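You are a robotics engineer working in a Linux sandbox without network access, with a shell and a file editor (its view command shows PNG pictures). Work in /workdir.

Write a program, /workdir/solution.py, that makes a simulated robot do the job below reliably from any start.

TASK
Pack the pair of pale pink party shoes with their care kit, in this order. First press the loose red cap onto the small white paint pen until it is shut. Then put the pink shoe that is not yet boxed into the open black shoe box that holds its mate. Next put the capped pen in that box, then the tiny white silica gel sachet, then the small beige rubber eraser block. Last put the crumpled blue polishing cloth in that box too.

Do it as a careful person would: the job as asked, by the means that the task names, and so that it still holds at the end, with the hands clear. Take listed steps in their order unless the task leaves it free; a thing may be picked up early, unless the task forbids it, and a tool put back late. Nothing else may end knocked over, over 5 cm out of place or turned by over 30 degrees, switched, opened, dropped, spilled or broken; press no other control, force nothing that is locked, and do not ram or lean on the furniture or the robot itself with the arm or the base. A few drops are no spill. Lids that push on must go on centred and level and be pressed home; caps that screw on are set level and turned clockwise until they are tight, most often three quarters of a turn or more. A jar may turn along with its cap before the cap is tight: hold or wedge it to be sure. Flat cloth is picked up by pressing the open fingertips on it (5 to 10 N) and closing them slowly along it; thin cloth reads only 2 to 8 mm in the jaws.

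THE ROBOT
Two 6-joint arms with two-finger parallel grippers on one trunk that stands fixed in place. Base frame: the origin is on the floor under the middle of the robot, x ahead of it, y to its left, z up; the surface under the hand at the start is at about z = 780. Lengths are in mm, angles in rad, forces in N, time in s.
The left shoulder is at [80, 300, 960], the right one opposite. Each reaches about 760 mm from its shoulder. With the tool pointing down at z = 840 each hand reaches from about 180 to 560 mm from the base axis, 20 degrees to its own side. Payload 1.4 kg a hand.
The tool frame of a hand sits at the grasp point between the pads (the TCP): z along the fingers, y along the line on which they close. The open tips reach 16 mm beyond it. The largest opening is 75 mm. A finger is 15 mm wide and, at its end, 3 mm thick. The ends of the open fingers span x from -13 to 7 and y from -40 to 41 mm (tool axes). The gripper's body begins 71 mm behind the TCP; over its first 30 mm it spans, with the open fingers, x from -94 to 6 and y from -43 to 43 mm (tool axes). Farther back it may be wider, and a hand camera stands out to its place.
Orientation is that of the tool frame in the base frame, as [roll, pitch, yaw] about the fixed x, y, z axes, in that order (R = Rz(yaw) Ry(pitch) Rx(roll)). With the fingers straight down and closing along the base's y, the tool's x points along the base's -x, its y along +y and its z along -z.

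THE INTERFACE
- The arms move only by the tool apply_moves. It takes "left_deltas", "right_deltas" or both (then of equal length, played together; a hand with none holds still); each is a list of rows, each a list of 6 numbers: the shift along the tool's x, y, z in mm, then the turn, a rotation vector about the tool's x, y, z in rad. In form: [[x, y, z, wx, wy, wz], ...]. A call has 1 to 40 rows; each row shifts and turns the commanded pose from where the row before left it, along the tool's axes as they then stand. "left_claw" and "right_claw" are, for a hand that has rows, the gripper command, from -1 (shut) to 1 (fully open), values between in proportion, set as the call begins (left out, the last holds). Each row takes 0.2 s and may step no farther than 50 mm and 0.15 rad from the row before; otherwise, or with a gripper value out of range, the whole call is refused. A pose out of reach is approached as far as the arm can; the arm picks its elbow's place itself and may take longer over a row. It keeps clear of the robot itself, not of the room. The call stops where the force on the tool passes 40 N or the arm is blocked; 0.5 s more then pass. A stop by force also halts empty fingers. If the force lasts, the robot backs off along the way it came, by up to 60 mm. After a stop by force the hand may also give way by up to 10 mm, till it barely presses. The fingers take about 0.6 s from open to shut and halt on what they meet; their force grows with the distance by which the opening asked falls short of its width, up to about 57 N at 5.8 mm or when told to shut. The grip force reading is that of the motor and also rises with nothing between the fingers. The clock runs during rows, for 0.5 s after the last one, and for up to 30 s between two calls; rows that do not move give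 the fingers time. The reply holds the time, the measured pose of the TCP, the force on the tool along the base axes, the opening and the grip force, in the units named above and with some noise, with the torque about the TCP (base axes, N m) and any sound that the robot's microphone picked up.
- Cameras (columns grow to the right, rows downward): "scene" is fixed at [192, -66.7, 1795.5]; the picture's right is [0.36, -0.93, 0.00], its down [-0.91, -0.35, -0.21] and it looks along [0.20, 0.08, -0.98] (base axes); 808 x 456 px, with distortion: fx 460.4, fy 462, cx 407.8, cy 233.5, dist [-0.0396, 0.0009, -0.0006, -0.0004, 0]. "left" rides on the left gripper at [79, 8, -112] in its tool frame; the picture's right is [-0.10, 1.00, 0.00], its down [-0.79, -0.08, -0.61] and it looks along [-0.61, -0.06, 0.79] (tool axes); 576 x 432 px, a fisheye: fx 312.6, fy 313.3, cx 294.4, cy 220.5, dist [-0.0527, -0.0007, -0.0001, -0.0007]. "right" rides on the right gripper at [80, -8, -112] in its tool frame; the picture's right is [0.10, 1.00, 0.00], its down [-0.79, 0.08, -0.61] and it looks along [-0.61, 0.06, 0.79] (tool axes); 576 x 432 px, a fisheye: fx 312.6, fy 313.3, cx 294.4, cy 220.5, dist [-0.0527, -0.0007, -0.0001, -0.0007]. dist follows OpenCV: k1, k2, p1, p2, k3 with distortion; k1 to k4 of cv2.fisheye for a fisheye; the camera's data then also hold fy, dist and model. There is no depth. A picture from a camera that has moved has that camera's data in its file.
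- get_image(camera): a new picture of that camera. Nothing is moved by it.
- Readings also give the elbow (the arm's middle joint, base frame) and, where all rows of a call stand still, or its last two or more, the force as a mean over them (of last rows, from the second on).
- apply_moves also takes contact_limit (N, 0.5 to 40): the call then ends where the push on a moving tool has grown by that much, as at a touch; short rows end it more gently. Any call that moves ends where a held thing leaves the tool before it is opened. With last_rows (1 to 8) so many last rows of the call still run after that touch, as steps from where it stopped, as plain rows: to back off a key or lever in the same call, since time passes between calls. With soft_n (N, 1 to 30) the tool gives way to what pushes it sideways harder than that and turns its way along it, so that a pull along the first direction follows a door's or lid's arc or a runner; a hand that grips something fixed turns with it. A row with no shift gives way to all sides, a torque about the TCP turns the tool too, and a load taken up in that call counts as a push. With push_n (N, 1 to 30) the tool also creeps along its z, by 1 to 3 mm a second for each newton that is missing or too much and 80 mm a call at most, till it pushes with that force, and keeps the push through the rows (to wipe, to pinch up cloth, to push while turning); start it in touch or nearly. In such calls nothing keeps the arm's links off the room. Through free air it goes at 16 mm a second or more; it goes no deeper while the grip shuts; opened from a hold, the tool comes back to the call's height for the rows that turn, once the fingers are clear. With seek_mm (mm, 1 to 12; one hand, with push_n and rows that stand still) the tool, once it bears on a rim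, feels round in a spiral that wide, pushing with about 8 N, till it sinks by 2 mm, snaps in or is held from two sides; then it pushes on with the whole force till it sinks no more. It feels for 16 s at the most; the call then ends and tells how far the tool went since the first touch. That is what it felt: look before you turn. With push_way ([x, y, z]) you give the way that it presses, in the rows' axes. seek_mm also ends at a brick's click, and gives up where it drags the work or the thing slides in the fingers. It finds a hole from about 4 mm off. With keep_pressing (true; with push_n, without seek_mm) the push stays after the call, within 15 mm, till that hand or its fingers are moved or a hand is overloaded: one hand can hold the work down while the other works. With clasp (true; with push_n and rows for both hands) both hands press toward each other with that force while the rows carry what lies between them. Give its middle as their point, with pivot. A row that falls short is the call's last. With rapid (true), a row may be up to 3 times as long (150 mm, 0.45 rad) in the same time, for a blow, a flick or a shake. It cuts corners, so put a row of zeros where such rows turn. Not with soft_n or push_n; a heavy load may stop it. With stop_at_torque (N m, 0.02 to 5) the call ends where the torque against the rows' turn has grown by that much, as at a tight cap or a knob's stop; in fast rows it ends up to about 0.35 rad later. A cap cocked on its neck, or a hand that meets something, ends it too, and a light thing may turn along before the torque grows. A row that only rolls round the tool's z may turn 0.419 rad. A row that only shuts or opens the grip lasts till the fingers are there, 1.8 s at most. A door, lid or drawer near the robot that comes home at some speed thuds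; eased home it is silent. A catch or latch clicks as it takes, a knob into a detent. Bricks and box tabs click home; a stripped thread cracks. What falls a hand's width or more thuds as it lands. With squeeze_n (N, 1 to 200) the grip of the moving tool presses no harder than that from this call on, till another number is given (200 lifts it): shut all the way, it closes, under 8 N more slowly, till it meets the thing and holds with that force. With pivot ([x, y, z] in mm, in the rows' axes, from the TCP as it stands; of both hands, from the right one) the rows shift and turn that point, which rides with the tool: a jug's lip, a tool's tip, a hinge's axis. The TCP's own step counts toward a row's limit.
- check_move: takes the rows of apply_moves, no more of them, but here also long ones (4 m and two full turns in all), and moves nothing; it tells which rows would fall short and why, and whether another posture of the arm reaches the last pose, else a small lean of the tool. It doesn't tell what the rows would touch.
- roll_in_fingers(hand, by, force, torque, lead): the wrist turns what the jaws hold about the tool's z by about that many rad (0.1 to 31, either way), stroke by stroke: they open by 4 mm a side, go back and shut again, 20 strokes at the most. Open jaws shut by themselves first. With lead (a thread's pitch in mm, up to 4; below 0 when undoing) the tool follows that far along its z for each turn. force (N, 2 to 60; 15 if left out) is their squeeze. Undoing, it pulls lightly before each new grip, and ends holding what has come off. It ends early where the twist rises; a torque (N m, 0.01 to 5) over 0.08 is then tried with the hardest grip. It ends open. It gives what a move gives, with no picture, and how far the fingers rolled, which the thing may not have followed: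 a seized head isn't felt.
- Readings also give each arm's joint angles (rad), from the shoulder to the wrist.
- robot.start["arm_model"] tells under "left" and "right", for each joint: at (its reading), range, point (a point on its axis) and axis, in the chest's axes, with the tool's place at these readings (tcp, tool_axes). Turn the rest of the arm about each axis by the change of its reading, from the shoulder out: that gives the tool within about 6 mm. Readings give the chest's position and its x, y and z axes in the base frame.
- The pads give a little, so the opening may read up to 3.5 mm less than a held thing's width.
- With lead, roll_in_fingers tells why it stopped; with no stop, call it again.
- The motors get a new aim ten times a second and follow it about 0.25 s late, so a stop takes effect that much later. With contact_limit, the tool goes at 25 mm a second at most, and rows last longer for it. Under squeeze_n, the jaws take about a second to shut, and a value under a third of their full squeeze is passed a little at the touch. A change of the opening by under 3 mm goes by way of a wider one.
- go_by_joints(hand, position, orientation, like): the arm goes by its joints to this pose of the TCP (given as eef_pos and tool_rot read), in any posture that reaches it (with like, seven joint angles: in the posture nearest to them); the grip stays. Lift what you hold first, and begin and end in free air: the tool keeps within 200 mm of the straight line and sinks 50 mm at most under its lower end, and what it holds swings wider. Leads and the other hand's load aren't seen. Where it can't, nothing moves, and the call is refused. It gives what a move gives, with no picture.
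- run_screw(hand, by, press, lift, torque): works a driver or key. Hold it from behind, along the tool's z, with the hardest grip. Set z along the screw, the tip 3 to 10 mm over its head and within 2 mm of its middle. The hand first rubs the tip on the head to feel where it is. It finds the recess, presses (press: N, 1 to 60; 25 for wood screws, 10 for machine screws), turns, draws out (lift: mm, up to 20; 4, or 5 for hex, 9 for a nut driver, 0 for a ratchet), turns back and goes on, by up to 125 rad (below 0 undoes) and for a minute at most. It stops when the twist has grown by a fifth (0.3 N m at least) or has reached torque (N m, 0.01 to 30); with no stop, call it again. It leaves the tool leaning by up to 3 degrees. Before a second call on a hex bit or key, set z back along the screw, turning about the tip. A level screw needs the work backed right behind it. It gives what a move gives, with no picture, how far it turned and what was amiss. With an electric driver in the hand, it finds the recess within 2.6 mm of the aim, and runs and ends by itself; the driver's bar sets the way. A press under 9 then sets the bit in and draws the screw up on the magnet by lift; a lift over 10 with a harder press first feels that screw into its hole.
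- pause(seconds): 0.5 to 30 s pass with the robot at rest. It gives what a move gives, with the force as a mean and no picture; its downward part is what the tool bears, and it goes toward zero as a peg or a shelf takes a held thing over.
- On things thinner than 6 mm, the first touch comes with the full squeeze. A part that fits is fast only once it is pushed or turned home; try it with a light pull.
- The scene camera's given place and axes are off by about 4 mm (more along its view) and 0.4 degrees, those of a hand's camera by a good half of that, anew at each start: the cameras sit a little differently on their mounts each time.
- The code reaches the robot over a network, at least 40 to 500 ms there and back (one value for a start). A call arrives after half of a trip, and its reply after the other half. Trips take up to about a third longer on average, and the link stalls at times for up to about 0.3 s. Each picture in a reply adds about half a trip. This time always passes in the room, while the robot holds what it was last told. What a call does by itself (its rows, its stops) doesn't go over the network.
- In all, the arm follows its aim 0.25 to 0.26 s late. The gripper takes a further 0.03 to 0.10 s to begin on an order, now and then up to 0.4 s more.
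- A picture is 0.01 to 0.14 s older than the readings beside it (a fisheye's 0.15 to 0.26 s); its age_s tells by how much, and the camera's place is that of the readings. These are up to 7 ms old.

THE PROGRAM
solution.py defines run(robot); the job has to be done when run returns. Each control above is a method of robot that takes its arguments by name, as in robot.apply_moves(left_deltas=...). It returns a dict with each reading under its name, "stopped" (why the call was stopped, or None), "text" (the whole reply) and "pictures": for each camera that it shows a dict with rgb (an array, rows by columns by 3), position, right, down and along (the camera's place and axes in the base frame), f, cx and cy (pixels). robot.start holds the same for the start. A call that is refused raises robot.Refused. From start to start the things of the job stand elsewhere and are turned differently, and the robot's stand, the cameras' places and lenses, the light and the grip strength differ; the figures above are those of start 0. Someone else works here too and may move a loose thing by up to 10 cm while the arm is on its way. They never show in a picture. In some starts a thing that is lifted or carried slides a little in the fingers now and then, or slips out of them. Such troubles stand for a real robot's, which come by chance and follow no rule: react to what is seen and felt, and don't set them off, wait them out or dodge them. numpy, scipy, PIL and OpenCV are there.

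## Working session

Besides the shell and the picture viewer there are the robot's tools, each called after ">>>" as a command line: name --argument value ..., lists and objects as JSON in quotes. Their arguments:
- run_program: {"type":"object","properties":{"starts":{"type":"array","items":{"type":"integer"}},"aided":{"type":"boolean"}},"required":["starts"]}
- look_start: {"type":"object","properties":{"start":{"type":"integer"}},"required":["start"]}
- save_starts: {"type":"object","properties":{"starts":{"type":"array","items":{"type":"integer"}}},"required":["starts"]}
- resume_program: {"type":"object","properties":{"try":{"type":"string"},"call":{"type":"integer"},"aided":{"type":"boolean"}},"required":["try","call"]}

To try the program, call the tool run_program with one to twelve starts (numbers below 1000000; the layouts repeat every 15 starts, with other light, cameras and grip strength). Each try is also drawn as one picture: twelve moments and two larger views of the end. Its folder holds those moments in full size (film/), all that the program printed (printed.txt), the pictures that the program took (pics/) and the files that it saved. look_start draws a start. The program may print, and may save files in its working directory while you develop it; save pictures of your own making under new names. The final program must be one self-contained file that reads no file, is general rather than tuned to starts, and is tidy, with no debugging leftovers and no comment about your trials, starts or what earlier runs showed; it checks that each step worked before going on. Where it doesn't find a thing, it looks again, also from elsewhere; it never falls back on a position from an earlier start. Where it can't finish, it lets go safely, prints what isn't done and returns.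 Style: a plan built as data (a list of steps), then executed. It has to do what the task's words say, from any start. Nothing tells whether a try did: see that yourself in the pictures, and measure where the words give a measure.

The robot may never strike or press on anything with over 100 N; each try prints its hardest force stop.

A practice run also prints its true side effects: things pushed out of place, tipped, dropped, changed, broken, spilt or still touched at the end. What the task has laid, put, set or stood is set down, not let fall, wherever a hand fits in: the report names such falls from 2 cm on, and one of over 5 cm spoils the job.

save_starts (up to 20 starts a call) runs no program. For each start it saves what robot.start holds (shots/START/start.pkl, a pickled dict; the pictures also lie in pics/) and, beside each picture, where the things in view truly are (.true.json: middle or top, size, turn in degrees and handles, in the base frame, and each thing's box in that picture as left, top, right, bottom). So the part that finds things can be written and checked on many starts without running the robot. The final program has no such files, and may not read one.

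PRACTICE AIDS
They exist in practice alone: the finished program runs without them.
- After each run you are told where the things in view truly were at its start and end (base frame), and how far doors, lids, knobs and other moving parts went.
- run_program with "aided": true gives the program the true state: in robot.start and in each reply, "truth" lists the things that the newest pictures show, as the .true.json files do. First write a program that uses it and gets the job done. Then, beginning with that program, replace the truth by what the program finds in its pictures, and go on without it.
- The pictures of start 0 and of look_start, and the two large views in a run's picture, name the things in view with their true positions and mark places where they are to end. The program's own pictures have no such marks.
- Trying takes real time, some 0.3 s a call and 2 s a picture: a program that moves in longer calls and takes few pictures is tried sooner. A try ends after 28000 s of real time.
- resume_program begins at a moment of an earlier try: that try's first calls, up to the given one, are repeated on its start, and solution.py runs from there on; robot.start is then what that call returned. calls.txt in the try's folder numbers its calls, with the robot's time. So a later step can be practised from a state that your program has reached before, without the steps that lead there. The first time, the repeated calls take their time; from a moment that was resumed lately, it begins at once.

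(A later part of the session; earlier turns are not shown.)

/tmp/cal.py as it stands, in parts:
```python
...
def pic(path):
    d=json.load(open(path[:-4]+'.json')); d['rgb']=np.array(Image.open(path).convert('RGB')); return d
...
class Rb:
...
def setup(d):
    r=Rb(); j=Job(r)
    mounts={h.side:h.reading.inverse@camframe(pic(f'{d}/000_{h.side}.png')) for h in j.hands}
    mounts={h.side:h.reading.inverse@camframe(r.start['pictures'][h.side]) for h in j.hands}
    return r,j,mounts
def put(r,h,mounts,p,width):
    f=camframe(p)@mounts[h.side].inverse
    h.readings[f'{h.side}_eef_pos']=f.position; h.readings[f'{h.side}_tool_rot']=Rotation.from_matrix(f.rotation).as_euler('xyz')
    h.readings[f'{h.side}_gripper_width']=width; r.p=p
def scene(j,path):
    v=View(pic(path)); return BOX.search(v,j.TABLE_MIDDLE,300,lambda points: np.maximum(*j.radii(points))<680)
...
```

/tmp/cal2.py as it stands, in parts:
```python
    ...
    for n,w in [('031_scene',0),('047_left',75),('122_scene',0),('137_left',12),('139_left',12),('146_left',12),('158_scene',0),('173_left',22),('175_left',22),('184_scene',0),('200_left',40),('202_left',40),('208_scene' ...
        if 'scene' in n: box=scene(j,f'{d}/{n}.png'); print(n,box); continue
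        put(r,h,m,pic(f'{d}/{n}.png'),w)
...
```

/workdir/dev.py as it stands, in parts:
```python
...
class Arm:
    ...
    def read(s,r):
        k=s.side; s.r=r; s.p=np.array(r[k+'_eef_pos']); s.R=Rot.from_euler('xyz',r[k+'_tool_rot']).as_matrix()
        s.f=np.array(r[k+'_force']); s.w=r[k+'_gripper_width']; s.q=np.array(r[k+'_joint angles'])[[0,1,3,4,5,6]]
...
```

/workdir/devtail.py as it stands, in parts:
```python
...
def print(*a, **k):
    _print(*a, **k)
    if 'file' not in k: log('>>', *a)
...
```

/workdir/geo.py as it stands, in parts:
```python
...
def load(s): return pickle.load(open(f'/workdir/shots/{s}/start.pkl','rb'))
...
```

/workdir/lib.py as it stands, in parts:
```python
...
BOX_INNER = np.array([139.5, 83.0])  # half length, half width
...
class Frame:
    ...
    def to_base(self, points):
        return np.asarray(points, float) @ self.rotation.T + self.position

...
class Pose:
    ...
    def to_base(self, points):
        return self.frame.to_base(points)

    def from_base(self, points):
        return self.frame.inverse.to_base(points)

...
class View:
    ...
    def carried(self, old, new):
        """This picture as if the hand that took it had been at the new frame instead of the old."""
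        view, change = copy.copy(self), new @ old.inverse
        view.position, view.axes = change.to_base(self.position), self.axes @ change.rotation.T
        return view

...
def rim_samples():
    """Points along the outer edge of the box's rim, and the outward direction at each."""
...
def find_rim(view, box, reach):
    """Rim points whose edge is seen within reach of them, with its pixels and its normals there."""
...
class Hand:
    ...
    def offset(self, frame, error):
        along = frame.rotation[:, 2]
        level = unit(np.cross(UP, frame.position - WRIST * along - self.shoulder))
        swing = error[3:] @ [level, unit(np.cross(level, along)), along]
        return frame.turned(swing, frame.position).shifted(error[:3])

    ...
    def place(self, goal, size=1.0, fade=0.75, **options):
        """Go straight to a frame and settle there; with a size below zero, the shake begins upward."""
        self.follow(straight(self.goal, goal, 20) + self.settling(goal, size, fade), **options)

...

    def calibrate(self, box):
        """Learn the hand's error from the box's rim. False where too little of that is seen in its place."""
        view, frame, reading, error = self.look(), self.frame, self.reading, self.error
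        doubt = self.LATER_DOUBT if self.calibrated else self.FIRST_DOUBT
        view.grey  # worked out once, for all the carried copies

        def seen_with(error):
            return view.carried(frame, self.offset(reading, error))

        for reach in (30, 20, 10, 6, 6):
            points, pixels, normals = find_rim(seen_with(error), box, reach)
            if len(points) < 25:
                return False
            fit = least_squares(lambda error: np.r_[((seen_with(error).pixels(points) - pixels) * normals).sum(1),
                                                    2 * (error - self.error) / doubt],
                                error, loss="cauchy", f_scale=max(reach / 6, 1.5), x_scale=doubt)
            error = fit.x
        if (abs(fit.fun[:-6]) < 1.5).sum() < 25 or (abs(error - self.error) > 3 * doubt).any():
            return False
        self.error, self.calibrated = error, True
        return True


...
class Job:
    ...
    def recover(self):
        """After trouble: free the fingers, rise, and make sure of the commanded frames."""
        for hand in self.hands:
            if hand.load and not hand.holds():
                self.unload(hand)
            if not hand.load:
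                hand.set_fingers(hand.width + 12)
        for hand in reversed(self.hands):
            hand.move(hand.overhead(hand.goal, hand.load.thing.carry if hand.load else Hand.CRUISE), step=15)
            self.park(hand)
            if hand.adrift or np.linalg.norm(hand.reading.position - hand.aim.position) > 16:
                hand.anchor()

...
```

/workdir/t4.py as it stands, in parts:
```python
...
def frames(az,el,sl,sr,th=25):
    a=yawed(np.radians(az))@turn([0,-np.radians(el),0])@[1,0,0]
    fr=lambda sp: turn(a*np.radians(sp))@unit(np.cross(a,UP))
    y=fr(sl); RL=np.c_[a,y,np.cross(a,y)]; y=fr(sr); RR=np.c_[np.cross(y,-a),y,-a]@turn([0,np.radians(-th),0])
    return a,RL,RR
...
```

>>> save_starts --starts '[4514,4515,4516,4517,4518,4519,4520,4521,4524,4526,3000,3001,3002,3003,3004,3006,3007,3008,3009,3011]'

```text
shots/4514: start.pkl, pics/000_scene.true.json, pics/000_right.true.json, pics/000_left.true.json
shots/4515: start.pkl, pics/000_scene.true.json, pics/000_right.true.json, pics/000_left.true.json
shots/4516: start.pkl, pics/000_scene.true.json, pics/000_right.true.json, pics/000_left.true.json
shots/4517: start.pkl, pics/000_scene.true.json, pics/000_right.true.json, pics/000_left.true.json
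shots/4518: start.pkl, pics/000_scene.true.json, pics/000_right.true.json, pics/000_left.true.json
shots/4519: start.pkl, pics/000_scene.true.json, pics/000_right.true.json, pics/000_left.true.json
shots/4520: start.pkl, pics/000_scene.true.json, pics/000_right.true.json, pics/000_left.true.json
shots/4521: start.pkl, pics/000_scene.true.json, pics/000_right.true.json, pics/000_left.true.json
shots/4524: start.pkl, pics/000_scene.true.json, pics/000_right.true.json, pics/000_left.true.json
shots/4526: start.pkl, pics/000_scene.true.json, pics/000_right.true.json, pics/000_left.true.json
shots/3000: start.pkl, pics/000_scene.true.json, pics/000_right.true.json, pics/000_left.true.json
shots/3001: start.pkl, pics/000_scene.true.json, pics/000_right.true.json, pics/000_left.true.json
shots/3002: start.pkl, pics/000_scene.true.json, pics/000_right.true.json, pics/000_left.true.json
shots/3003: start.pkl, pics/000_scene.true.json, pics/000_right.true.json, pics/000_left.true.json
shots/3004: start.pkl, pics/000_scene.true.json, pics/000_right.true.json, pics/000_left.true.json
shots/3006: start.pkl, pics/000_scene.true.json, pics/000_right.true.json, pics/000_left.true.json
shots/3007: start.pkl, pics/000_scene.true.json, pics/000_right.true.json, pics/000_left.true.json
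shots/3008: start.pkl, pics/000_scene.true.json, pics/000_right.true.json, pics/000_left.true.json
shots/3009: start.pkl, pics/000_scene.true.json, pics/000_right.true.json, pics/000_left.true.json
shots/3011: start.pkl, pics/000_scene.true.json, pics/000_right.true.json, pics/000_left.true.json
```

```bash
cd /workdir; cat > /tmp/cal4.py <<'EOF'
import sys; sys.path.insert(0,'/tmp')
from cal import *
import os
def dbg(self, box):
    view, frame, reading, error = self.look(), self.frame, self.reading, self.error
    doubt = self.LATER_DOUBT if self.calibrated else self.FIRST_DOUBT
    view.grey
    def seen_with(error): return view.carried(frame, self.offset(reading, error))
    for reach in (30, 20, 10, 6, 6):
        points, pixels, normals = find_rim(seen_with(error), box, reach)
        if len(points) < 25: return None
        fit = least_squares(lambda error: np.r_[((seen_with(error).pixels(points) - pixels) * normals).sum(1), 2 * (error - self.error) / doubt], error, loss="cauchy", f_scale=max(reach / 6, 1.5), x_scale=doubt)
        error = fit.x
    n=int((abs(fit.fun[:-6]) < 1.5).sum()); ch=(error-self.error)/doubt; first=not self.calibrated
    if n>=25 and abs(ch).max()<=3: self.error,self.calibrated=error,True
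    return len(points),n,ch,error,first
for d in sorted(glob.glob('runs/050_*/pics')+glob.glob('runs/048_*/pics'))[int(sys.argv[1])::2]:
    st=int(d.split('start')[1].split('/')[0])
    if not os.path.exists(f'shots/{st}/start.pkl'): continue
    Rb.start=pickle.load(open(f'shots/{st}/start.pkl','rb')); r,j,m=setup(d); box=None
    for f in sorted(glob.glob(d+'/*.png')):
        n=os.path.basename(f)[:-4]
        if n.startswith('000'): continue
        if 'scene' in n: box=scene(j,f) or box; continue
        h=j.left if 'left' in n else j.right
        put(r,h,m,pic(f),40); p=h.reading.position; q=box.from_base(p)
        look=abs(abs(q[1])-165)<35 and abs(q[0]+55)<35 and p[2]>930
        over=(abs(q[:2])<BOX_INNER+10).all() and p[2]>925 and h.reading.rotation[2,2]<-0.6 and h.calibrated
        if not(look or over): continue
        o=dbg(h,box)
        print(st,n,'look' if look else 'over',p.astype(int),'few' if o is None else '%d/%d %s max %.1f'%(o[1],o[0],'first' if o[4] else '',abs(o[2]).max()),'' if o is None else (o[2].round(1)),flush=True)
EOF
(OMP_NUM_THREADS=1 python3 /tmp/cal4.py 0 > /tmp/c0.txt &  OMP_NUM_THREADS=1 python3 /tmp/cal4.py 1 > /tmp/c1.txt; wait); cat /tmp/c0.txt /tmp/c1.txt > /tmp/c.txt; wc -l /tmp/c.txt; grep -c look /tmp/c.txt; grep -c 'over.*few' /tmp/c.txt;  grep -c 'look.*few' /tmp/c.txt; awk '{for(i=1;i<=NF;i++) if($i=="max" && $(i+1)>2.4) print}' /tmp/c.txt
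```

```text
288 /tmp/c.txt
181
7
2
3002 028_left look [402 109 956] 72/74 first max 3.9 [-0.5  0.1  3.9  1.5 -1.7 -0.1]
3002 091_right over [386 -20 980] 57/63  max 2.9 [ 1.1  0.1 -2.9  2.8  0.6  0.5]
3002 121_left over [435 -19 950] 55/62  max 3.0 [ 0.8  2.  -3.   0.1 -0.1  0. ]
3002 178_left over [545 -57 951] 30/36  max 6.3 [ 5.1  4.9 -6.3 -3.5  0.4 -3.3]
3002 210_right look [ 374 -224 1037] 70/70  max 2.9 [-1.  -0.7  0.1 -2.9 -1.7 -0.3]
3004 050_right look [327 103 953] 37/39  max 3.1 [ 0.7 -2.2 -0.2 -3.1 -0.3  1.4]
3004 054_right look [329 133 953] 27/32  max 2.6 [-0.  -0.7 -0.2 -0.1 -0.5  2.6]
3006 184_left over [343  -3 944] 50/56  max 2.8 [-2.8 -0.2  1.2 -1.  -0.1  0. ]
3008 087_right look [ 352 -234  942] 68/72  max 4.6 [ 0.1  0.3  4.6 -1.7 -0.1 -0. ]
3008 098_right over [461 -95 977] 27/29  max 2.5 [-0.1  0.   1.1 -2.5 -2.4  0.7]
4512 139_left over [411 -34 948] 66/70  max 3.1 [ 0.6  3.1 -1.9  0.3 -1.  -0.3]
4512 146_left over [502 -80 946] 48/52  max 4.1 [ 0.4  2.6 -4.1  0.3 -0.1  0.4]
4512 175_left over [513 -63 949] 37/41  max 3.3 [-0.5  1.1 -3.3  0.5 -0.2  0.4]
4516 026_left look [353 115 957] 71/74 first max 6.4 [-1.6  0.3  6.4  0.5 -2.1  0.4]
4518 214_right over [ 370  -51 1030] 35/37  max 2.9 [-0.3  0.2 -2.9  0.2 -1.1  0. ]
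4524 054_right look [323 136 955] 39/40  max 5.5 [ 2.  -1.1 -5.5 -0.1  0.4  0.1]
4524 057_right look [322 135 954] 37/39  max 5.4 [ 1.9 -1.  -5.4 -0.2  0.4  0.1]
4524 089_right look [ 316 -181 1068] 63/66  max 3.4 [-0.5 -3.4  0.1 -0.2 -0.9 -0.1]
4524 205_right over [ 403  -17 1032] 56/62  max 3.6 [ 0.5 -1.8 -3.6 -0.8  0.4  0.5]
3001 012_right look [ 346 -218  957] 33/47 first max 3.1 [ 2.3  1.2  0.2  3.1 -1.2 -0.6]
3001 099_right over [340 -27 979] 56/57  max 3.4 [-0.   3.4  0.4  0.  -0.1  1.6]
3007 118_left over [407 -34 949] 71/72  max 2.5 [ 1.5  2.5 -2.4 -0.7 -1.1 -0.4]
3007 144_left look [356  90 952] 69/70  max 2.8 [-1.1 -2.8  0.1  0.2  2.   0.2]
3009 215_right over [ 420  -16 1029] 46/52  max 3.2 [ 0.1 -0.1 -3.2 -0.3  0.8  0.4]
3011 175_left over [325  -3 938] 58/73  max 3.0 [ 0.9  0.2 -3.  -0.2 -0.3 -0.1]
4513 026_left look [358 115 958] 42/45 first max 6.0 [ 0.5  6.   0.1 -1.   3.   1.2]
4513 123_left look [358 102 947] 42/42 first max 4.7 [ 0.1  4.7  0.1 -0.7  2.3  1.1]
4513 152_left look [360  98 947] 41/41 first max 4.9 [ 0.1  4.9  0.1 -0.8  2.4  1. ]
4513 182_left look [369  99 954] 49/49 first max 6.6 [-0.1  6.6  0.  -1.7  3.5  0.6]
4513 191_left look [369 101 954] 48/49 first max 6.6 [-0.1  6.6  0.  -1.6  3.5  0.8]
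4517 028_left look [408 120 956] 75/78 first max 13.1 [ 0.9  0.4 13.1  2.9 -4.5  0.1]
4517 149_left over [456 -65 950] 58/61  max 3.1 [-0.2  1.3 -3.1 -0.5 -0.2 -0.1]
4517 199_left over [464 -51 958] 53/62  max 3.1 [-0.2  1.1 -3.1 -0.1  0.2  0.1]
4517 225_left over [447  -3 949] 76/84  max 2.5 [ 0.1  0.4 -2.5 -0.   0.1  0.1]
4519 090_right over [341  -7 985] 42/42  max 4.6 [-4.6 -1.9 -0.7  0.   0.   0.1]
4519 206_right over [ 411  -53 1033] 39/43  max 3.4 [ 0.1 -0.4 -3.4 -0.   1.8  0.5]
4521 049_right look [324 100 952] 42/44  max 2.8 [ 0.2 -2.8 -0.3 -1.2  0.2  0.6]
4521 182_left over [434 -85 951] 38/42  max 2.9 [ 0.2 -2.9 -0.7  0.2  0.   0.5]
4526 027_left look [361 112 955] 75/78 first max 5.1 [ 0.1  0.7  5.1  1.7 -2.2 -0.3]
4526 209_right over [ 375  -46 1031] 42/45  max 3.4 [ 0.3  3.4  2.4 -0.3  0.   0.3]
```

```bash
cd /workdir; cat > /tmp/cal5.py <<'EOF'
import sys; sys.path.insert(0,'/tmp')
from cal2 import *
for run,st,sc,n,w in (('048',3002,'008','028_left',75),('050',4516,'008','026_left',75),('050',4517,'008','028_left',75),('050',4526,'008','027_left',75),('048',3001,'008','012_right',75)):
    Rb.start=pickle.load(open(f'shots/{st}/start.pkl','rb'))
    d=f'runs/{run}_start{st}/pics'
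    print(st,[f.split('/')[-1][:-4] for f in sorted(glob.glob(d+'/0[0-4]*.png'))][3:])
    r,j,m=setup(d); h=j.left if 'left' in n else j.right
    box=scene(j,sorted(glob.glob(d+'/*scene.png'))[1]); print(box)
    p=pic(f'{d}/{n}.png'); put(r,h,m,p,w)
    print(n,h.reading.position,p['age_s']); print('  ',dbg(h,box),h.error)
EOF
python3 /tmp/cal5.py
```

```text
3002 ['009_scene', '012_right', '016_right', '018_right', '028_left', '032_left', '034_left']
Pose(x=np.float64(461.25), y=np.float64(-61.875), yaw=np.float64(-0.02689659387141763), score=1.105483055114746, rise=0.0)
028_left [402.974 109.989 956.978] 0.179
   [(64, 64), (64, 64), (65, 65), (65, 65), (65, 65)] fit [-2.279  1.041 -1.003  0.051 -0.018  0.005] change/doubt [-0.285  0.13  -0.167  1.021 -0.351  0.092]
   True [-2.279  1.041 -1.003  0.051 -0.018  0.005]
4516 ['008_scene', '011_right', '015_right', '017_right', '026_left', '030_left', '033_left', '049_left']
Pose(x=np.float64(404.375), y=np.float64(-52.5), yaw=np.float64(-0.032668417454889465), score=1.0390117168426514, rise=0.0)
026_left [353.231 115.85  957.168] 0.163
   [(72, 69), (71, 70), (71, 70), (71, 70), (71, 70)] fit [-9.     3.181  0.014 -0.026 -0.003  0.031] change/doubt [-1.125  0.398  0.002 -0.511 -0.069  0.622]
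   True [-9.     3.181  0.014 -0.026 -0.003  0.031]
4517 ['009_scene', '012_right', '016_right', '018_right', '028_left', '032_left', '034_left', '043_scene', '047_left']
Pose(x=np.float64(464.375), y=np.float64(-50.0), yaw=np.float64(-0.035868555637132093), score=1.10747492313385, rise=0.0)
028_left [408.85  120.237 956.121] 0.201
   [(50, 49), (69, 68), (68, 68), (68, 68), (69, 68)] fit [ 5.615 12.946 -1.429  0.049 -0.015  0.01 ] change/doubt [ 0.702  1.618 -0.238  0.971 -0.3    0.201]
   True [ 5.615 12.946 -1.429  0.049 -0.015  0.01 ]
4526 ['008_scene', '011_right', '015_right', '017_right', '027_left', '031_left', '033_left', '049_left']
Pose(x=np.float64(415.0), y=np.float64(-54.375), yaw=np.float64(-0.02242025870142328), score=1.036098599433899, rise=0.0)
027_left [361.101 112.738 955.609] 0.198
   [(62, 62), (70, 69), (69, 69), (70, 69), (70, 69)] fit [ 1.326  6.371 -1.594  0.042 -0.025 -0.007] change/doubt [ 0.166  0.796 -0.266  0.841 -0.504 -0.136]
   True [ 1.326  6.371 -1.594  0.042 -0.025 -0.007]
3001 ['009_scene', '012_right', '016_right', '019_right', '028_left', '032_left', '035_left']
Pose(x=np.float64(410.625), y=np.float64(-55.0), yaw=np.float64(-0.03202067324815072), score=1.0553736686706543, rise=0.0)
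012_right [ 346.112 -218.812  957.708] 0.249
   [(64, 47), (76, 69), (80, 73), (76, 75), (76, 75)] fit [-2.967  6.334  0.964 -0.052 -0.054 -0.026] change/doubt [-0.371  0.792  0.161 -1.044 -1.088 -0.517]
   True [-2.967  6.334  0.964 -0.052 -0.054 -0.026]
```

```bash
cd /workdir; for s in 3002 3009 3011; do echo == $s; cat runs/048_start$s/printed.txt; ls runs/048_start$s/pics | grep png | sed 's/.png//' | tr '\n' ' '; echo; done; grep -h '^3002\|^3009' /tmp/c.txt; sed -n 80,100p devtail.py
```

```text
== 3002
Done: press the cap onto the pen
Done: put the shoe into the box
Done: put the pen into the box
Done: put the sachet into the box
Done: put the eraser into the box
put the cloth into the box: a move was stopped: stopped in row 9 (right hand): the force on the tool passed its limit at 40 N (the readings are from after the stop); the commanded pose is now the measured one
Done: put the cloth into the box
000_left 000_right 000_scene 009_scene 012_right 016_right 018_right 028_left 032_left 034_left 050_left 051_right 054_left 055_right 057_left 058_right 076_scene 080_right 088_right 091_right 103_scene 106_left 109_left 118_left 121_left 133_scene 136_left 138_left 149_left 151_left 160_scene 163_left 165_left 175_left 178_left 187_scene 197_scene 200_right 210_right 212_right 224_scene 
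== 3009
Done: press the cap onto the pen
Done: put the shoe into the box
Done: put the pen into the box
put the sachet into the box: a move was stopped: stopped in row 3 (left hand): the force on the tool passed its limit at 40 N (the readings are from after the stop); the commanded pose is now the measured one
Done: put the sachet into the box
Done: put the eraser into the box
Done: put the cloth into the box
000_left 000_right 000_scene 008_scene 011_right 015_right 017_right 027_left 030_left 033_left 049_left 050_right 053_left 054_right 056_left 057_right 078_scene 082_right 090_right 093_right 095_right 107_scene 110_left 113_left 122_left 125_left 135_scene 138_left 140_left 149_scene 152_left 154_left 163_left 166_left 175_scene 178_left 180_left 189_left 191_left 201_scene 204_right 213_right 215_right 227_scene 
== 3011
Done: press the cap onto the pen
Done: put the shoe into the box
Done: put the pen into the box
Done: put the sachet into the box
Done: put the eraser into the box
Done: put the cloth into the box
000_left 000_right 000_scene 008_scene 011_right 015_right 017_right 027_left 031_left 033_left 049_left 050_right 052_left 053_right 056_left 057_right 074_scene 078_right 086_right 089_right 101_scene 105_left 107_left 118_left 120_left 130_scene 133_left 136_left 145_left 147_left 158_scene 161_left 164_left 173_left 175_left 187_scene 190_right 200_right 202_right 214_scene 
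3002 012_right look [ 399 -225  957] 53/58 first max 1.1 [ 0.3 -1.  -0.1  0.8  0.  -1.1]
3002 028_left look [402 109 956] 72/74 first max 3.9 [-0.5  0.1  3.9  1.5 -1.7 -0.1]
3002 091_right over [386 -20 980] 57/63  max 2.9 [ 1.1  0.1 -2.9  2.8  0.6  0.5]
3002 118_left look [411 103 947] 62/66 first max 1.2 [-0.2  0.2 -0.3  1.2 -0.2  0.1]
3002 121_left over [435 -19 950] 55/62  max 3.0 [ 0.8  2.  -3.   0.1 -0.1  0. ]
3002 149_left look [413 104 942] 60/63  max 0.3 [ 0.   0.1 -0.2  0.3  0.1  0.1]
3002 151_left over [560 -50 952] few 
3002 175_left look [412 104 941] 60/66  max 0.2 [-0.1  0.1 -0.2  0.   0.1 -0.2]
3002 178_left over [545 -57 951] 30/36  max 6.3 [ 5.1  4.9 -6.3 -3.5  0.4 -3.3]
3002 210_right look [ 374 -224 1037] 70/70  max 2.9 [-1.  -0.7  0.1 -2.9 -1.7 -0.3]
3002 212_right over [ 504  -62 1041] 30/33  max 0.4 [ 0.4 -0.1  0.1  0.1  0.3  0.2]
3009 011_right look [ 350 -175  957] 62/64 first max 1.3 [ 0.6 -0.9 -0.2  1.3  0.2 -1.2]
3009 027_left look [357 159 955] 70/71 first max 0.9 [-0.4  0.3 -0.2  0.9  0.   0. ]
3009 095_right over [461 -35 984] few 
3009 122_left look [366 154 946] 77/77  max 0.6 [ 0.5 -0.3  0.1  0.1 -0.1  0.6]
3009 125_left over [417   5 948] 71/71  max 2.3 [ 1.   2.3  0.2  0.4 -0.9  0. ]
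3009 163_left look [362 147 940] 73/74  max 2.0 [-0.5 -2.   0.1  0.1  0.8  0.1]
3009 166_left over [323  34 941] 64/67  max 1.6 [ 0.4 -0.1  0.5  1.6 -1.3 -0. ]
3009 189_left look [360 154 939] 72/72  max 1.3 [-0.6  0.1  0.1 -1.3  1.2  0.1]
3009 191_left over [406  36 944] 77/79  max 1.6 [ 0.3  1.6 -0.9 -0.1 -0.6  0. ]
3009 213_right look [ 343 -170 1028] 72/72  max 0.8 [-0.4 -0.8  0.   0.1  0.1  0.5]
3009 215_right over [ 420  -16 1029] 46/52  max 3.2 [ 0.1 -0.1 -3.2 -0.3  0.8  0.4]
    for h in job.hands: vars(h).setdefault('calibrated', vars(h).get('doubt') is not Hand.FIRST_DOUBT)
    return job
for _name in ('survey', 'pick'):
    def _ck(f):
        def g(j, *a): r = f(j, *a); _save(j); return r
        return g
    setattr(Job, _name, _ck(getattr(Job, _name)))
_run = run
DEVLOOK, STEPS, RESUME, EXPERIMENT = False, None, None, None
def run(robot):
    try:
        if STEPS is None and EXPERIMENT is None: return _run(_Proxy(robot))
        robot = _Proxy(robot)
        if RESUME: _S['n'] = RESUME[1]
        job = _load('/workdir/runs/%s/ck%03d.pkl' % RESUME, robot) if RESUME else Job(robot)
        if EXPERIMENT: EXPERIMENT(job)
        for i in STEPS or []: print('Done:' if carry_out(job, PLAN[i]) else 'FAILED:', PLAN[i].words)
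    except Exception:
        import traceback; log(traceback.format_exc()); raise
_hol = hollowness
def hollowness(*a): r = _hol(*a); log('hollowness %.2f' % r); return r
```

```bash
cd /workdir; cat > /tmp/cal6.py <<'EOF'
import sys,os; sys.path.insert(0,'/tmp')
from cal import *
for d in sorted(glob.glob('runs/050_*/pics')+glob.glob('runs/048_*/pics'))[int(sys.argv[1])::2]:
    st=int(d.split('start')[1].split('/')[0])
    if not os.path.exists(f'shots/{st}/start.pkl'): continue
    Rb.start=pickle.load(open(f'shots/{st}/start.pkl','rb')); r,j,m=setup(d)
    box=scene(j,sorted(glob.glob(d+'/*scene.png'))[1]); o=[]
    for h in j.hands:
        f=sorted(glob.glob(d+f'/*_{h.side}.png'))[1]; put(r,h,m,pic(f),75); ok=h.calibrate(box); o+= [ok,(h.error/h.FIRST_DOUBT).round(1)]
    print(st,*o,flush=True)
EOF
(OMP_NUM_THREADS=1 python3 /tmp/cal6.py 0 > /tmp/c0.txt &  OMP_NUM_THREADS=1 python3 /tmp/cal6.py 1 > /tmp/c1.txt; wait); cat /tmp/c0.txt /tmp/c1.txt; grep -h calibrate runs/046*/log.txt | awk '{print $4,$5}' | sort | uniq -c
```

```text
3000 True [ 0.1  0.4 -0.1 -0.1  0.5 -1.6] True [-0.1  0.4  0.2 -0.2 -0.7 -0.1]
3002 True [-0.3  0.1 -0.2  1.  -0.4  0.1] True [ 0.2 -1.  -0.1  0.8 -0.  -1.1]
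3004 True [-1.1  0.4 -0.1  0.5 -0.1  0.4] True [-0.5 -0.7 -0.2  1.2  0.7  0.5]
3006 True [-0.4 -2.4  0.  -1.8 -0.1  0. ] True [-0.3 -0.9  0.   0.6 -0.4 -0.5]
3008 True [-1.2  0.1  0.   0.8  0.7  0.7] True [-1.2  0.   0.  -1.  -0.   0.3]
4512 True [-2.   0.1  0.1  0.9  0.8 -1.4] True [-2.4 -1.3 -0.   0.6 -0.2 -0.3]
4514 True [ 0.1  0.3 -0.2  0.5 -0.9  0.6] True [-0.2 -0.4  0.   0.2 -0.3 -0.2]
4516 True [-1.1  0.4  0.  -0.5 -0.1  0.6] True [-0.5  0.7  0.2 -0.9 -0.6 -0.4]
4518 True [-1.2  0.6 -0.  -0.8 -0.2  0.5] True [-1.2  1.3  0.2 -0.5 -0.3  0.1]
4520 True [-0.4  1.8 -0.2  0.1 -0.1 -1.5] True [ 0.1  1.2  0.1  0.3 -0.5  0. ]
4524 True [-0.1  0.  -0.2  1.  -0.4  0.3] True [-0.3 -1.1 -0.1  1.3  0.2 -1. ]
3001 True [ 0.3  0.2 -0.1 -0.5 -0.4  0.6] True [-0.4  0.8  0.2 -1.  -1.1 -0.5]
3003 True [-0.4 -0.4 -0.  -0.9 -0.4  0.4] True [-0.1  0.4  0.1 -0.3 -0.3  0. ]
3007 True [-0.2  0.4 -0.2  1.  -0.5  0. ] True [-0.  -0.5  0.  -0.3 -0.2 -0.3]
3009 True [-0.4  0.3 -0.1  0.8 -0.  -0. ] True [ 0.6 -0.9 -0.1  1.2  0.3 -1.2]
3011 True [ 0.8  0.7 -0.4  0.5 -0.1 -0. ] True [ 0.8 -0.2 -0.3 -1.1 -0.2 -0.3]
4513 True [ 0.2  1.9 -0.2  1.1 -0.4  1.2] True [-0.1  0.1  0.1  0.9 -0.7 -0.4]
4515 True [ 0.2  0.1 -0.1 -0.1  0.3 -1.6] True [ 0.1 -0.2  0.1 -0.2 -0.5 -0.1]
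4517 True [ 0.7  1.6 -0.2  1.  -0.3  0.2] True [ 0.4  0.5  0.1  0.8 -0.4 -0.9]
4519 True [ 0.4  0.4 -0.1  0.2 -0.   0.4] True [ 0.  -1.1 -0.2  1.2  0.7  0.5]
4521 True [-0.2 -1.7 -0.1 -1.7 -0.1 -0.2] True [-0.2 -0.2  0.   0.6 -0.5 -0.7]
4526 True [ 0.2  0.8 -0.3  0.8 -0.5 -0.1] True [ 1.1  0.4 -0.1 -1.1 -0.2 -0.4]
      9 r False
     28 r True
```

```bash
cd /workdir; cat > /tmp/cal7.py <<'EOF'
import sys,os; sys.path.insert(0,'/tmp')
from cal import *
def fit(h,view0,box,start,reaches,doubt):
    frame=h.reading; error=start
    def seen_with(e): return view0.carried(frame,h.offset(frame,e))
    for reach in reaches:
        points,pixels,normals=find_rim(seen_with(error),box,reach)
        if len(points)<25: return None
        f=least_squares(lambda e: np.r_[((seen_with(e).pixels(points)-pixels)*normals).sum(1),2*(e-start)/doubt],error,loss='cauchy',f_scale=max(reach/6,1.5),x_scale=doubt)
        error=f.x
    if (abs(f.fun[:-6])<1.5).sum()<25 or (abs(error-start)>3*doubt).any(): return None
    return error
D0=np.array([8,8,6,.05,.05,.05]); D1=np.array([10,10,7,.06,.06,.06])
V={'cur':((30,20,10,6,6),D0),'wide':((30,20,10,6,6),D1),'w30':((30,30,20,10,6,6),D1),'w40':((40,30,20,10,6,6),D1),'w45':((45,35,20,10,6,6),D1)}
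res={k:[] for k in V}; rng=np.random.default_rng(int(sys.argv[1]))
for d in sorted(glob.glob('runs/050_*/pics')+glob.glob('runs/048_*/pics'))[int(sys.argv[1])::2]:
    st=int(d.split('start')[1].split('/')[0])
    if not os.path.exists(f'shots/{st}/start.pkl'): continue
    Rb.start=pickle.load(open(f'shots/{st}/start.pkl','rb')); r,j,m=setup(d)
    box=scene(j,sorted(glob.glob(d+'/*scene.png'))[1])
    for h in j.hands:
        f=sorted(glob.glob(d+f'/*_{h.side}.png'))[1]; put(r,h,m,pic(f),75); v=h.look(); v.grey
        e0=fit(h,v,box,np.zeros(6),(30,20,10,6,6,6,6),D0); e0=fit(h,v,box,e0,(10,6,6),D0)
        rim=box.to_base(rim_samples()[0]); 
        def px(e): return v.carried(h.reading,h.offset(h.reading,e)).pixels(rim)
        for k in range(12):
            s=e0-1.4*rng.normal(size=6)*[7,8,1.2,.045,.027,.036]
            for name,(re,D) in V.items():
                e=fit(h,v,box,s,re,D)
                res[name].append(0 if e is None else 1 if np.median(np.linalg.norm(px(e)-px(e0),axis=1))<4 else 2)
for k,v in res.items(): print(k,'rejected/right/wrong',np.bincount(v,minlength=3))
EOF
time (OMP_NUM_THREADS=1 python3 /tmp/cal7.py 0 > /tmp/c0.txt &  OMP_NUM_THREADS=1 python3 /tmp/cal7.py 1 > /tmp/c1.txt; wait); cat /tmp/c0.txt /tmp/c1.txt
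```

```text
cur rejected/right/wrong [ 23 239   2]
wide rejected/right/wrong [ 17 244   3]
w30 rejected/right/wrong [ 16 246   2]
w40 rejected/right/wrong [ 10 253   1]
w45 rejected/right/wrong [  7 257   0]
cur rejected/right/wrong [ 25 237   2]
wide rejected/right/wrong [ 15 247   2]
w30 rejected/right/wrong [ 20 242   2]
w40 rejected/right/wrong [ 17 247   0]
w45 rejected/right/wrong [ 19 245   0]
real	2m26.053s
user	4m31.802s
sys	0m0.599s
```

```bash
cd /workdir; sed -e "s/^V=.*/D2=np.array([12,12,7,.07,.06,.06]); V={'cur':((30,20,10,6,6),D0),'w45':((45,30,20,10,6,6),D1),'w45b':((45,30,20,10,6,6),D2),'w55':((55,40,25,12,6,6),D2)}/" -e 's/s=e0-1.4\*/s=e0-(1.0 if k%2 else 1.5)*/' -e 's/^for k,v in res.items.*/for k,v in res.items(): print(k,"1.5s",np.bincount(v[::2],minlength=3),"1.0s",np.bincount(v[1::2],minlength=3))/' -e 's/range(12)/range(20)/' /tmp/cal7.py > /tmp/cal8.py
time (OMP_NUM_THREADS=1 python3 /tmp/cal8.py 0 > /tmp/c0.txt &  OMP_NUM_THREADS=1 python3 /tmp/cal8.py 1 > /tmp/c1.txt; wait); cat /tmp/c0.txt /tmp/c1.txt
```

```text
cur 1.5s [ 20 195   5] 1.0s [  3 217   0]
w45 1.5s [  9 211   0] 1.0s [  1 219   0]
w45b 1.5s [  6 214   0] 1.0s [  0 219   1]
w55 1.5s [  4 216   0] 1.0s [  0 220   0]
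cur 1.5s [ 30 188   2] 1.0s [  5 215   0]
w45 1.5s [ 21 199   0] 1.0s [  8 212   0]
w45b 1.5s [ 12 208   0] 1.0s [  9 211   0]
w55 1.5s [ 15 205   0] 1.0s [ 13 207   0]
real	3m9.346s
user	6m0.953s
sys	0m0.580s
```

```bash
cd /workdir; python3 - <<'EOF'
p='src/e_hand.py'; s=open(p).read()
i=s.index('    def calibrate(self, box):')
s=s[:i]+'''    def fit_rim(self, view, box, doubt, reaches):
        """The error with which the box's rim fits the picture, or None where none within the doubt does."""
        frame, reading, error = self.frame, self.reading, self.error
        view.grey  # worked out once, for all the carried copies

        def seen_with(error):
            return view.carried(frame, self.offset(reading, error))

        for reach in reaches:
            points, pixels, normals = find_rim(seen_with(error), box, reach)
            if len(points) < 25:
                return None
            fit = least_squares(lambda error: np.r_[((seen_with(error).pixels(points) - pixels) * normals).sum(1),
                                                    2 * (error - self.error) / doubt],
                                error, loss="cauchy", f_scale=max(reach / 6, 1.5), x_scale=doubt)
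            error = fit.x
        fits = (abs(fit.fun[:-6]) < 1.5).sum() >= 25 and (abs(error - self.error) <= 3 * doubt).all()
        return error if fits else None

    def calibrate(self, box):
        """Learn the hand's error from the box's rim. False where too little of that is seen in its place."""
        view, reaches = self.look(), (30, 20, 10, 6, 6)
        error = self.fit_rim(view, box, self.LATER_DOUBT if self.calibrated else self.FIRST_DOUBT, reaches)
        if error is None and not self.calibrated:
            error = self.fit_rim(view, box, 1.4 * self.FIRST_DOUBT, (45,) + reaches)
        if error is not None:
            self.error, self.calibrated = error, True
        return error is not None
'''
open(p,'w').write(s)
p='src/h_job.py'; s=open(p).read()
old='''        """After trouble: free the fingers, rise, and make sure of the commanded frames."""
        for hand in self.hands:
'''
new='''        """After trouble: doubt the calibrations, free the fingers, rise, and make sure of the commanded frames."""
        for hand in self.hands:
            hand.calibrated = False
'''
assert old in s; s=s.replace(old,new); open(p,'w').write(s)
EOF
./build.sh; grep -n "calibrated" lib.py
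cat > /tmp/cal9.py <<'EOF'
import sys,os; sys.path.insert(0,'/tmp')
from cal import *
res=[]; rng=np.random.default_rng(int(sys.argv[1])); bad={}
for d in sorted(glob.glob('runs/050_*/pics')+glob.glob('runs/048_*/pics'))[int(sys.argv[1])::2]:
    st=int(d.split('start')[1].split('/')[0])
    if not os.path.exists(f'shots/{st}/start.pkl'): continue
    Rb.start=pickle.load(open(f'shots/{st}/start.pkl','rb')); r,j,m=setup(d)
    box=scene(j,sorted(glob.glob(d+'/*scene.png'))[1])
    for h in j.hands:
        f=sorted(glob.glob(d+f'/*_{h.side}.png'))[1]; put(r,h,m,pic(f),75); v=h.look()
        assert h.calibrate(box) and h.calibrate(box); e0=h.error
        rim=box.to_base(rim_samples()[0])
        def px(e): return v.carried(h.reading,h.offset(h.reading,e)).pixels(rim)
        for k in range(20):
            h.error=e0-(1.0 if k%2 else 1.5)*rng.normal(size=6)*[7,8,1.2,.045,.027,.036]; h.calibrated=False
            res.append(0 if not h.calibrate(box) else 1 if np.median(np.linalg.norm(px(h.error)-px(e0),axis=1))<4 else 2)
            if res[-1]!=1: bad.setdefault((st,h.side),[]).append(res[-1])
print("1.5s",np.bincount(res[::2],minlength=3),"1.0s",np.bincount(res[1::2],minlength=3),bad)
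EOF
time (OMP_NUM_THREADS=1 python3 /tmp/cal9.py 0 > /tmp/c0.txt &  OMP_NUM_THREADS=1 python3 /tmp/cal9.py 1 > /tmp/c1.txt; wait); cat /tmp/c0.txt /tmp/c1.txt
```

```text
702:        self.error, self.calibrated = np.zeros(6), False  # shift, then turn about the wrist's axes
857:        error = self.fit_rim(view, box, self.LATER_DOUBT if self.calibrated else self.FIRST_DOUBT, reaches)
858:        if error is None and not self.calibrated:
861:            self.error, self.calibrated = error, True
1338:        if not hand.calibrated:
1418:            hand.calibrated = False
1.5s [  6 209   5] 1.0s [  1 219   0] {(3000, 'left'): [0, 2, 0], (3002, 'left'): [2, 0, 0], (3008, 'left'): [0], (4516, 'left'): [0, 2, 2], (4518, 'left'): [2], (4520, 'left'): [0]}
1.5s [  6 212   2] 1.0s [  2 218   0] {(3001, 'left'): [0, 0, 0, 0, 0], (3003, 'left'): [2], (3011, 'right'): [0], (4515, 'right'): [2], (4519, 'left'): [0], (4526, 'left'): [0]}
real	1m5.949s
user	2m7.841s
sys	0m0.912s
```

```bash
cd /workdir; cp lib.py solution.py; cp lib.py sol_051.py; cp -r src src_v9; python3 -m py_compile solution.py && awk 'length>120' solution.py | wc -l; diff sol_050.py solution.py; OMP_NUM_THREADS=1 timeout 200 python3 mock.py 3 2>&1 | tail -8
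```

```text
0
835,838c835,837
<     def calibrate(self, box):
<         """Learn the hand's error from the box's rim. False where too little of that is seen in its place."""
<         view, frame, reading, error = self.look(), self.frame, self.reading, self.error
<         doubt = self.LATER_DOUBT if self.calibrated else self.FIRST_DOUBT
---
>     def fit_rim(self, view, box, doubt, reaches):
>         """The error with which the box's rim fits the picture, or None where none within the doubt does."""
>         frame, reading, error = self.frame, self.reading, self.error
844c843
<         for reach in (30, 20, 10, 6, 6):
---
>         for reach in reaches:
847c846
<                 return False
---
>                 return None
852,855c851,862
<         if (abs(fit.fun[:-6]) < 1.5).sum() < 25 or (abs(error - self.error) > 3 * doubt).any():
<             return False
<         self.error, self.calibrated = error, True
<         return True
---
>         fits = (abs(fit.fun[:-6]) < 1.5).sum() >= 25 and (abs(error - self.error) <= 3 * doubt).all()
>         return error if fits else None
> 
>     def calibrate(self, box):
>         """Learn the hand's error from the box's rim. False where too little of that is seen in its place."""
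>         view, reaches = self.look(), (30, 20, 10, 6, 6)
>         error = self.fit_rim(view, box, self.LATER_DOUBT if self.calibrated else self.FIRST_DOUBT, reaches)
>         if error is None and not self.calibrated:
>             error = self.fit_rim(view, box, 1.4 * self.FIRST_DOUBT, (45,) + reaches)
>         if error is not None:
>             self.error, self.calibrated = error, True
>         return error is not None
1409c1416
<         """After trouble: free the fingers, rise, and make sure of the commanded frames."""
---
>         """After trouble: doubt the calibrations, free the fingers, rise, and make sure of the commanded frames."""
1410a1418
>             hand.calibrated = False
       spot [ 6.1 21.6 56.4] [-89.7  14.    0. ] 0.6s
  grip sachet left [569.  186.6 797. ] [39.7 14.  -0. ] w (15, 27) cost 2
       spot [-91.1  46.3  60.4] [60.3 14.   0. ] 0.6s
  grip eraser left [520.2 117.  797.1] [-48.8  22.   -0. ] w (34, 45) cost 2
       spot [-85.   52.5  64.5] [-89.7  22.    0. ] 0.6s
  grip cloth right [ 655.8 -215.   796.4] [ 0. 37.  0.] w (0.8, 45) cost 4
       spot [ -9.1 -13.   69.3] [65.5 37.   0. ] 0.1s
  time 314 calls 134 pics 31 cpu 29
```

>>> run_program --starts '[4512,6007,6008,6010,6012,6013,6014,6000,6001,6002,6003,6005]'

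```text
start 4512: the program ran to its end; ended at 424 s after 176 calls; force stops 0; side effects: none; picture: runs/053_start4512/film.png
truly, at the start (base frame, mm): paint pen middle [345.0, 138.0, 786.0], turned -88.0 degrees; right party shoe middle [365.0, -221.0, 834.0], turned -103.0 degrees; open shoe box top [411.0, -57.0, 783.0], turned -92.0 degrees; silica gel sachet middle [476.0, 290.0, 781.0], turned 101.0 degrees; crepe eraser middle [518.0, 121.0, 788.0], turned 138.0 degrees; polishing cloth middle [700.0, -207.0, 788.0], its own corners [[702.0, -128.0, 803.0], [617.0, -239.0, 781.0], [664.0, -252.0, 791.0], [763.0, -201.0, 799.0]], 94% lying open; shoe brush middle [372.0, -378.0, 796.0], turned 20.0 degrees; hollow toe form middle [417.0, -233.0, 801.0], turned -103.0 degrees; ankle strap middle [295.0, -227.0, 841.0]; foam half insole middle [503.0, -296.0, 784.0], its own corners [[454.0, -263.0, 784.0], [434.0, -300.0, 784.0], [555.0, -331.0, 784.0], [569.0, -293.0, 784.0]], 100% lying open; pink right shoe ankle chain middle [328.0, -181.0, 827.0], turned to 0.0 degrees (shut -70.0, open 70.0); worn insole middle [398.0, -413.0, 790.0], its own corners [[316.0, -395.0, 793.0], [298.0, -439.0, 790.0], [489.0, -403.0, 791.0], [494.0, -385.0, 786.0]], 100% lying open; short end of the ankle strap middle [270.0, -186.0, 866.0]; suede brush middle [464.0, -436.0, 790.0], turned 16.0 degrees; pink left shoe ankle chain middle [355.0, -119.0, 831.0], turned to 0.0 degrees (shut -70.0, open 70.0); ankle strap middle [336.0, -109.0, 847.0]
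truly, at the end (base frame, mm): paint pen middle [411.0, -33.0, 811.0], turned 76.0 degrees; right party shoe middle [412.0, -11.0, 840.0], turned -91.0 degrees; open shoe box top [411.0, -56.0, 783.0], turned -92.0 degrees; silica gel sachet middle [521.0, -44.0, 787.0], turned 100.0 degrees; crepe eraser middle [519.0, -60.0, 796.0], turned 179.0 degrees; polishing cloth middle [431.0, -51.0, 823.0], its own corners [[396.0, -5.0, 827.0], [370.0, -99.0, 820.0], [413.0, -87.0, 813.0], [481.0, -15.0, 834.0]], 63% lying open; lid of the front GOLD EU 36 box middle [339.0, 502.0, 938.0], turned -89.0 degrees; shoe box middle [339.0, 502.0, 910.0], turned -89.0 degrees; shoe box lid middle [335.0, 498.0, 850.0], turned -92.0 degrees; shoe box middle [335.0, 498.0, 822.0], turned -92.0 degrees; worn insole middle [398.0, -413.0, 790.0], its own corners [[316.0, -395.0, 793.0], [298.0, -439.0, 790.0], [489.0, -403.0, 791.0], [494.0, -385.0, 786.0]], 100% lying open; shoe brush middle [372.0, -378.0, 796.0], turned 20.0 degrees; shoe box lid middle [382.0, -564.0, 850.0], turned -95.0 degrees; shoe box middle [382.0, -564.0, 822.0], turned -95.0 degrees; suede brush middle [464.0, -436.0, 790.0], turned 16.0 degrees; foam half insole middle [503.0, -296.0, 784.0], its own corners [[454.0, -263.0, 784.0], [434.0, -300.0, 784.0], [555.0, -331.0, 784.0], [569.0, -293.0, 784.0]], 100% lying open
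truly, parts that move: pink right shoe ankle chain turns from -70 (shut) to 70 (open) degrees: 0 at the start, -70 to 4.6 on the way, 4.6 at the end; pink left shoe ankle chain turns from -70 (shut) to 70 (open) degrees: 0 at the start, -1.7 to 0.2 on the way, 0.2 at the end
Done: press the cap onto the pen
Done: put the shoe into the box
Done: put the pen into the box
Done: put the sachet into the box
Done: put the eraser into the box
Done: put the cloth into the box

start 6007: the program ran to its end; ended at 396 s after 179 calls; force stops 0; side effects: none; picture: runs/053_start6007/film.png
truly, at the start (base frame, mm): paint pen middle [345.0, 138.0, 786.0], turned -88.0 degrees; right party shoe middle [369.0, -230.0, 834.0], turned 82.0 degrees; open shoe box top [411.0, -57.0, 783.0], turned -92.0 degrees; silica gel sachet middle [383.0, 185.0, 781.0], turned 132.0 degrees; crepe eraser middle [478.0, 100.0, 788.0], turned -18.0 degrees; polishing cloth middle [700.0, -207.0, 788.0], its own corners [[702.0, -128.0, 803.0], [617.0, -239.0, 781.0], [664.0, -252.0, 791.0], [763.0, -201.0, 799.0]], 94% lying open; pink right shoe ankle chain middle [410.0, -266.0, 827.0], turned to 0.0 degrees (shut -70.0, open 70.0); short end of the ankle strap middle [467.0, -256.0, 865.0]; ankle strap middle [440.0, -215.0, 840.0]; shoe brush middle [372.0, -378.0, 796.0], turned 20.0 degrees; foam half insole middle [503.0, -296.0, 784.0], its own corners [[454.0, -263.0, 784.0], [434.0, -300.0, 784.0], [555.0, -331.0, 784.0], [569.0, -293.0, 784.0]], 100% lying open; hollow toe form middle [316.0, -222.0, 801.0], turned 82.0 degrees; worn insole middle [398.0, -413.0, 790.0], its own corners [[316.0, -395.0, 793.0], [298.0, -439.0, 790.0], [489.0, -403.0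, 791.0], [494.0, -385.0, 786.0]], 100% lying open; suede brush middle [464.0, -436.0, 790.0], turned 16.0 degrees; pink left shoe ankle chain middle [355.0, -119.0, 831.0], turned to 0.0 degrees (shut -70.0, open 70.0); ankle strap middle [336.0, -109.0, 847.0]
truly, at the end (base frame, mm): paint pen middle [412.0, -42.0, 812.0], turned -3.0 degrees; right party shoe middle [417.0, -29.0, 841.0], turned 87.0 degrees; open shoe box top [412.0, -56.0, 783.0], turned -91.0 degrees; silica gel sachet middle [425.0, -10.0, 820.0], turned -1.0 degrees; crepe eraser middle [364.0, -3.0, 835.0], turned -156.0 degrees; polishing cloth middle [431.0, -45.0, 827.0], its own corners [[384.0, 6.0, 852.0], [406.0, -117.0, 799.0], [428.0, -83.0, 815.0], [466.0, -15.0, 838.0]], 65% lying open; lid of the front GOLD EU 36 box middle [339.0, 502.0, 938.0], turned -89.0 degrees; shoe box middle [339.0, 502.0, 910.0], turned -89.0 degrees; shoe box lid middle [335.0, 498.0, 850.0], turned -92.0 degrees; worn insole middle [397.0, -415.0, 790.0], its own corners [[315.0, -396.0, 793.0], [296.0, -440.0, 790.0], [488.0, -404.0, 791.0], [493.0, -386.0, 787.0]], 100% lying open; shoe box lid middle [382.0, -564.0, 850.0], turned -95.0 degrees; shoe brush middle [372.0, -380.0, 796.0], turned 18.0 degrees; shoe box middle [335.0, 498.0, 822.0], turned -92.0 degrees; shoe box middle [382.0, -564.0, 822.0], turned -95.0 degrees; suede brush middle [464.0, -436.0, 790.0], turned 16.0 degrees; foam half insole middle [503.0, -301.0, 784.0], its own corners [[454.0, -268.0, 784.0], [434.0, -305.0, 784.0], [556.0, -336.0, 784.0], [569.0, -298.0, 784.0]], 100% lying open
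truly, parts that move: pink right shoe ankle chain turns from -70 (shut) to 70 (open) degrees: 0 at the start, -70 to 32.2 on the way, 12.4 at the end; pink left shoe ankle chain turns from -70 (shut) to 70 (open) degrees: 0 at the start, -0.7 to 0.5 on the way, -0.3 at the end
Done: press the cap onto the pen
Done: put the shoe into the box
Done: put the pen into the box
Done: put the sachet into the box
Done: put the eraser into the box
Done: put the cloth into the box

start 6008: the program ran to its end; ended at 400 s after 189 calls; force stops 0; side effects: none; picture: runs/053_start6008/film.png
truly, at the start (base frame, mm): paint pen middle [345.0, 138.0, 786.0], turned -88.0 degrees; right party shoe middle [398.0, -223.0, 834.0], turned 99.0 degrees; open shoe box top [411.0, -57.0, 783.0], turned -92.0 degrees; silica gel sachet middle [425.0, 220.0, 781.0], turned -134.0 degrees; crepe eraser middle [490.0, 133.0, 788.0], turned -27.0 degrees; polishing cloth middle [700.0, -207.0, 788.0], its own corners [[702.0, -128.0, 803.0], [617.0, -239.0, 781.0], [664.0, -252.0, 791.0], [763.0, -201.0, 799.0]], 94% lying open; pink right shoe ankle chain middle [447.0, -247.0, 827.0], turned to 0.0 degrees (shut -70.0, open 70.0); shoe brush middle [372.0, -378.0, 796.0], turned 20.0 degrees; hollow toe form middle [344.0, -231.0, 801.0], turned 99.0 degrees; short end of the ankle strap middle [499.0, -221.0, 866.0]; ankle strap middle [461.0, -192.0, 841.0]; foam half insole middle [503.0, -296.0, 784.0], its own corners [[454.0, -263.0, 784.0], [434.0, -300.0, 784.0], [555.0, -331.0, 784.0], [569.0, -293.0, 784.0]], 100% lying open; worn insole middle [398.0, -413.0, 790.0], its own corners [[316.0, -395.0, 793.0], [298.0, -439.0, 790.0], [489.0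, -403.0, 791.0], [494.0, -385.0, 786.0]], 100% lying open; suede brush middle [464.0, -436.0, 790.0], turned 16.0 degrees; pink left shoe ankle chain middle [355.0, -119.0, 831.0], turned to 0.0 degrees (shut -70.0, open 70.0); ankle strap middle [336.0, -109.0, 847.0]
truly, at the end (base frame, mm): paint pen middle [404.0, -41.0, 814.0], turned 18.0 degrees; right party shoe middle [413.0, -32.0, 841.0], turned 88.0 degrees; open shoe box top [411.0, -57.0, 783.0], turned -92.0 degrees; silica gel sachet middle [407.0, -31.0, 823.0], turned -93.0 degrees; crepe eraser middle [371.0, -10.0, 839.0], turned -43.0 degrees; polishing cloth middle [434.0, -44.0, 830.0], its own corners [[406.0, -30.0, 835.0], [422.0, -112.0, 808.0], [420.0, -74.0, 833.0], [456.0, -8.0, 862.0]], 50% lying open; lid of the front GOLD EU 36 box middle [339.0, 502.0, 938.0], turned -89.0 degrees; shoe box middle [339.0, 502.0, 910.0], turned -89.0 degrees; shoe box lid middle [335.0, 498.0, 850.0], turned -92.0 degrees; worn insole middle [398.0, -413.0, 790.0], its own corners [[316.0, -395.0, 793.0], [298.0, -439.0, 790.0], [489.0, -403.0, 791.0], [494.0, -385.0, 786.0]], 100% lying open; shoe box lid middle [382.0, -564.0, 850.0], turned -95.0 degrees; shoe box middle [335.0, 498.0, 822.0], turned -92.0 degrees; shoe brush middle [372.0, -378.0, 796.0], turned 20.0 degrees; shoe box middle [382.0, -564.0, 822.0], turned -95.0 degrees; suede brush middle [464.0, -436.0, 790.0], turned 16.0 degrees; foam half insole middle [503.0, -296.0, 784.0], its own corners [[454.0, -263.0, 784.0], [434.0, -300.0, 784.0], [555.0, -331.0, 784.0], [569.0, -293.0, 784.0]], 100% lying open
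truly, parts that move: pink right shoe ankle chain turns from -70 (shut) to 70 (open) degrees: 0 at the start, -70 to 15.6 on the way, 6.3 at the end; pink left shoe ankle chain turns from -70 (shut) to 70 (open) degrees: 0 at the start, 0 to 3.1 on the way, 0.6 at the end
Done: press the cap onto the pen
Done: put the shoe into the box
Done: put the pen into the box
Done: put the sachet into the box
Done: put the eraser into the box
Done: put the cloth into the box

start 6010: the program ran to its end; ended at 389 s after 184 calls; force stops 0; side effects: none; picture: runs/053_start6010/film.png
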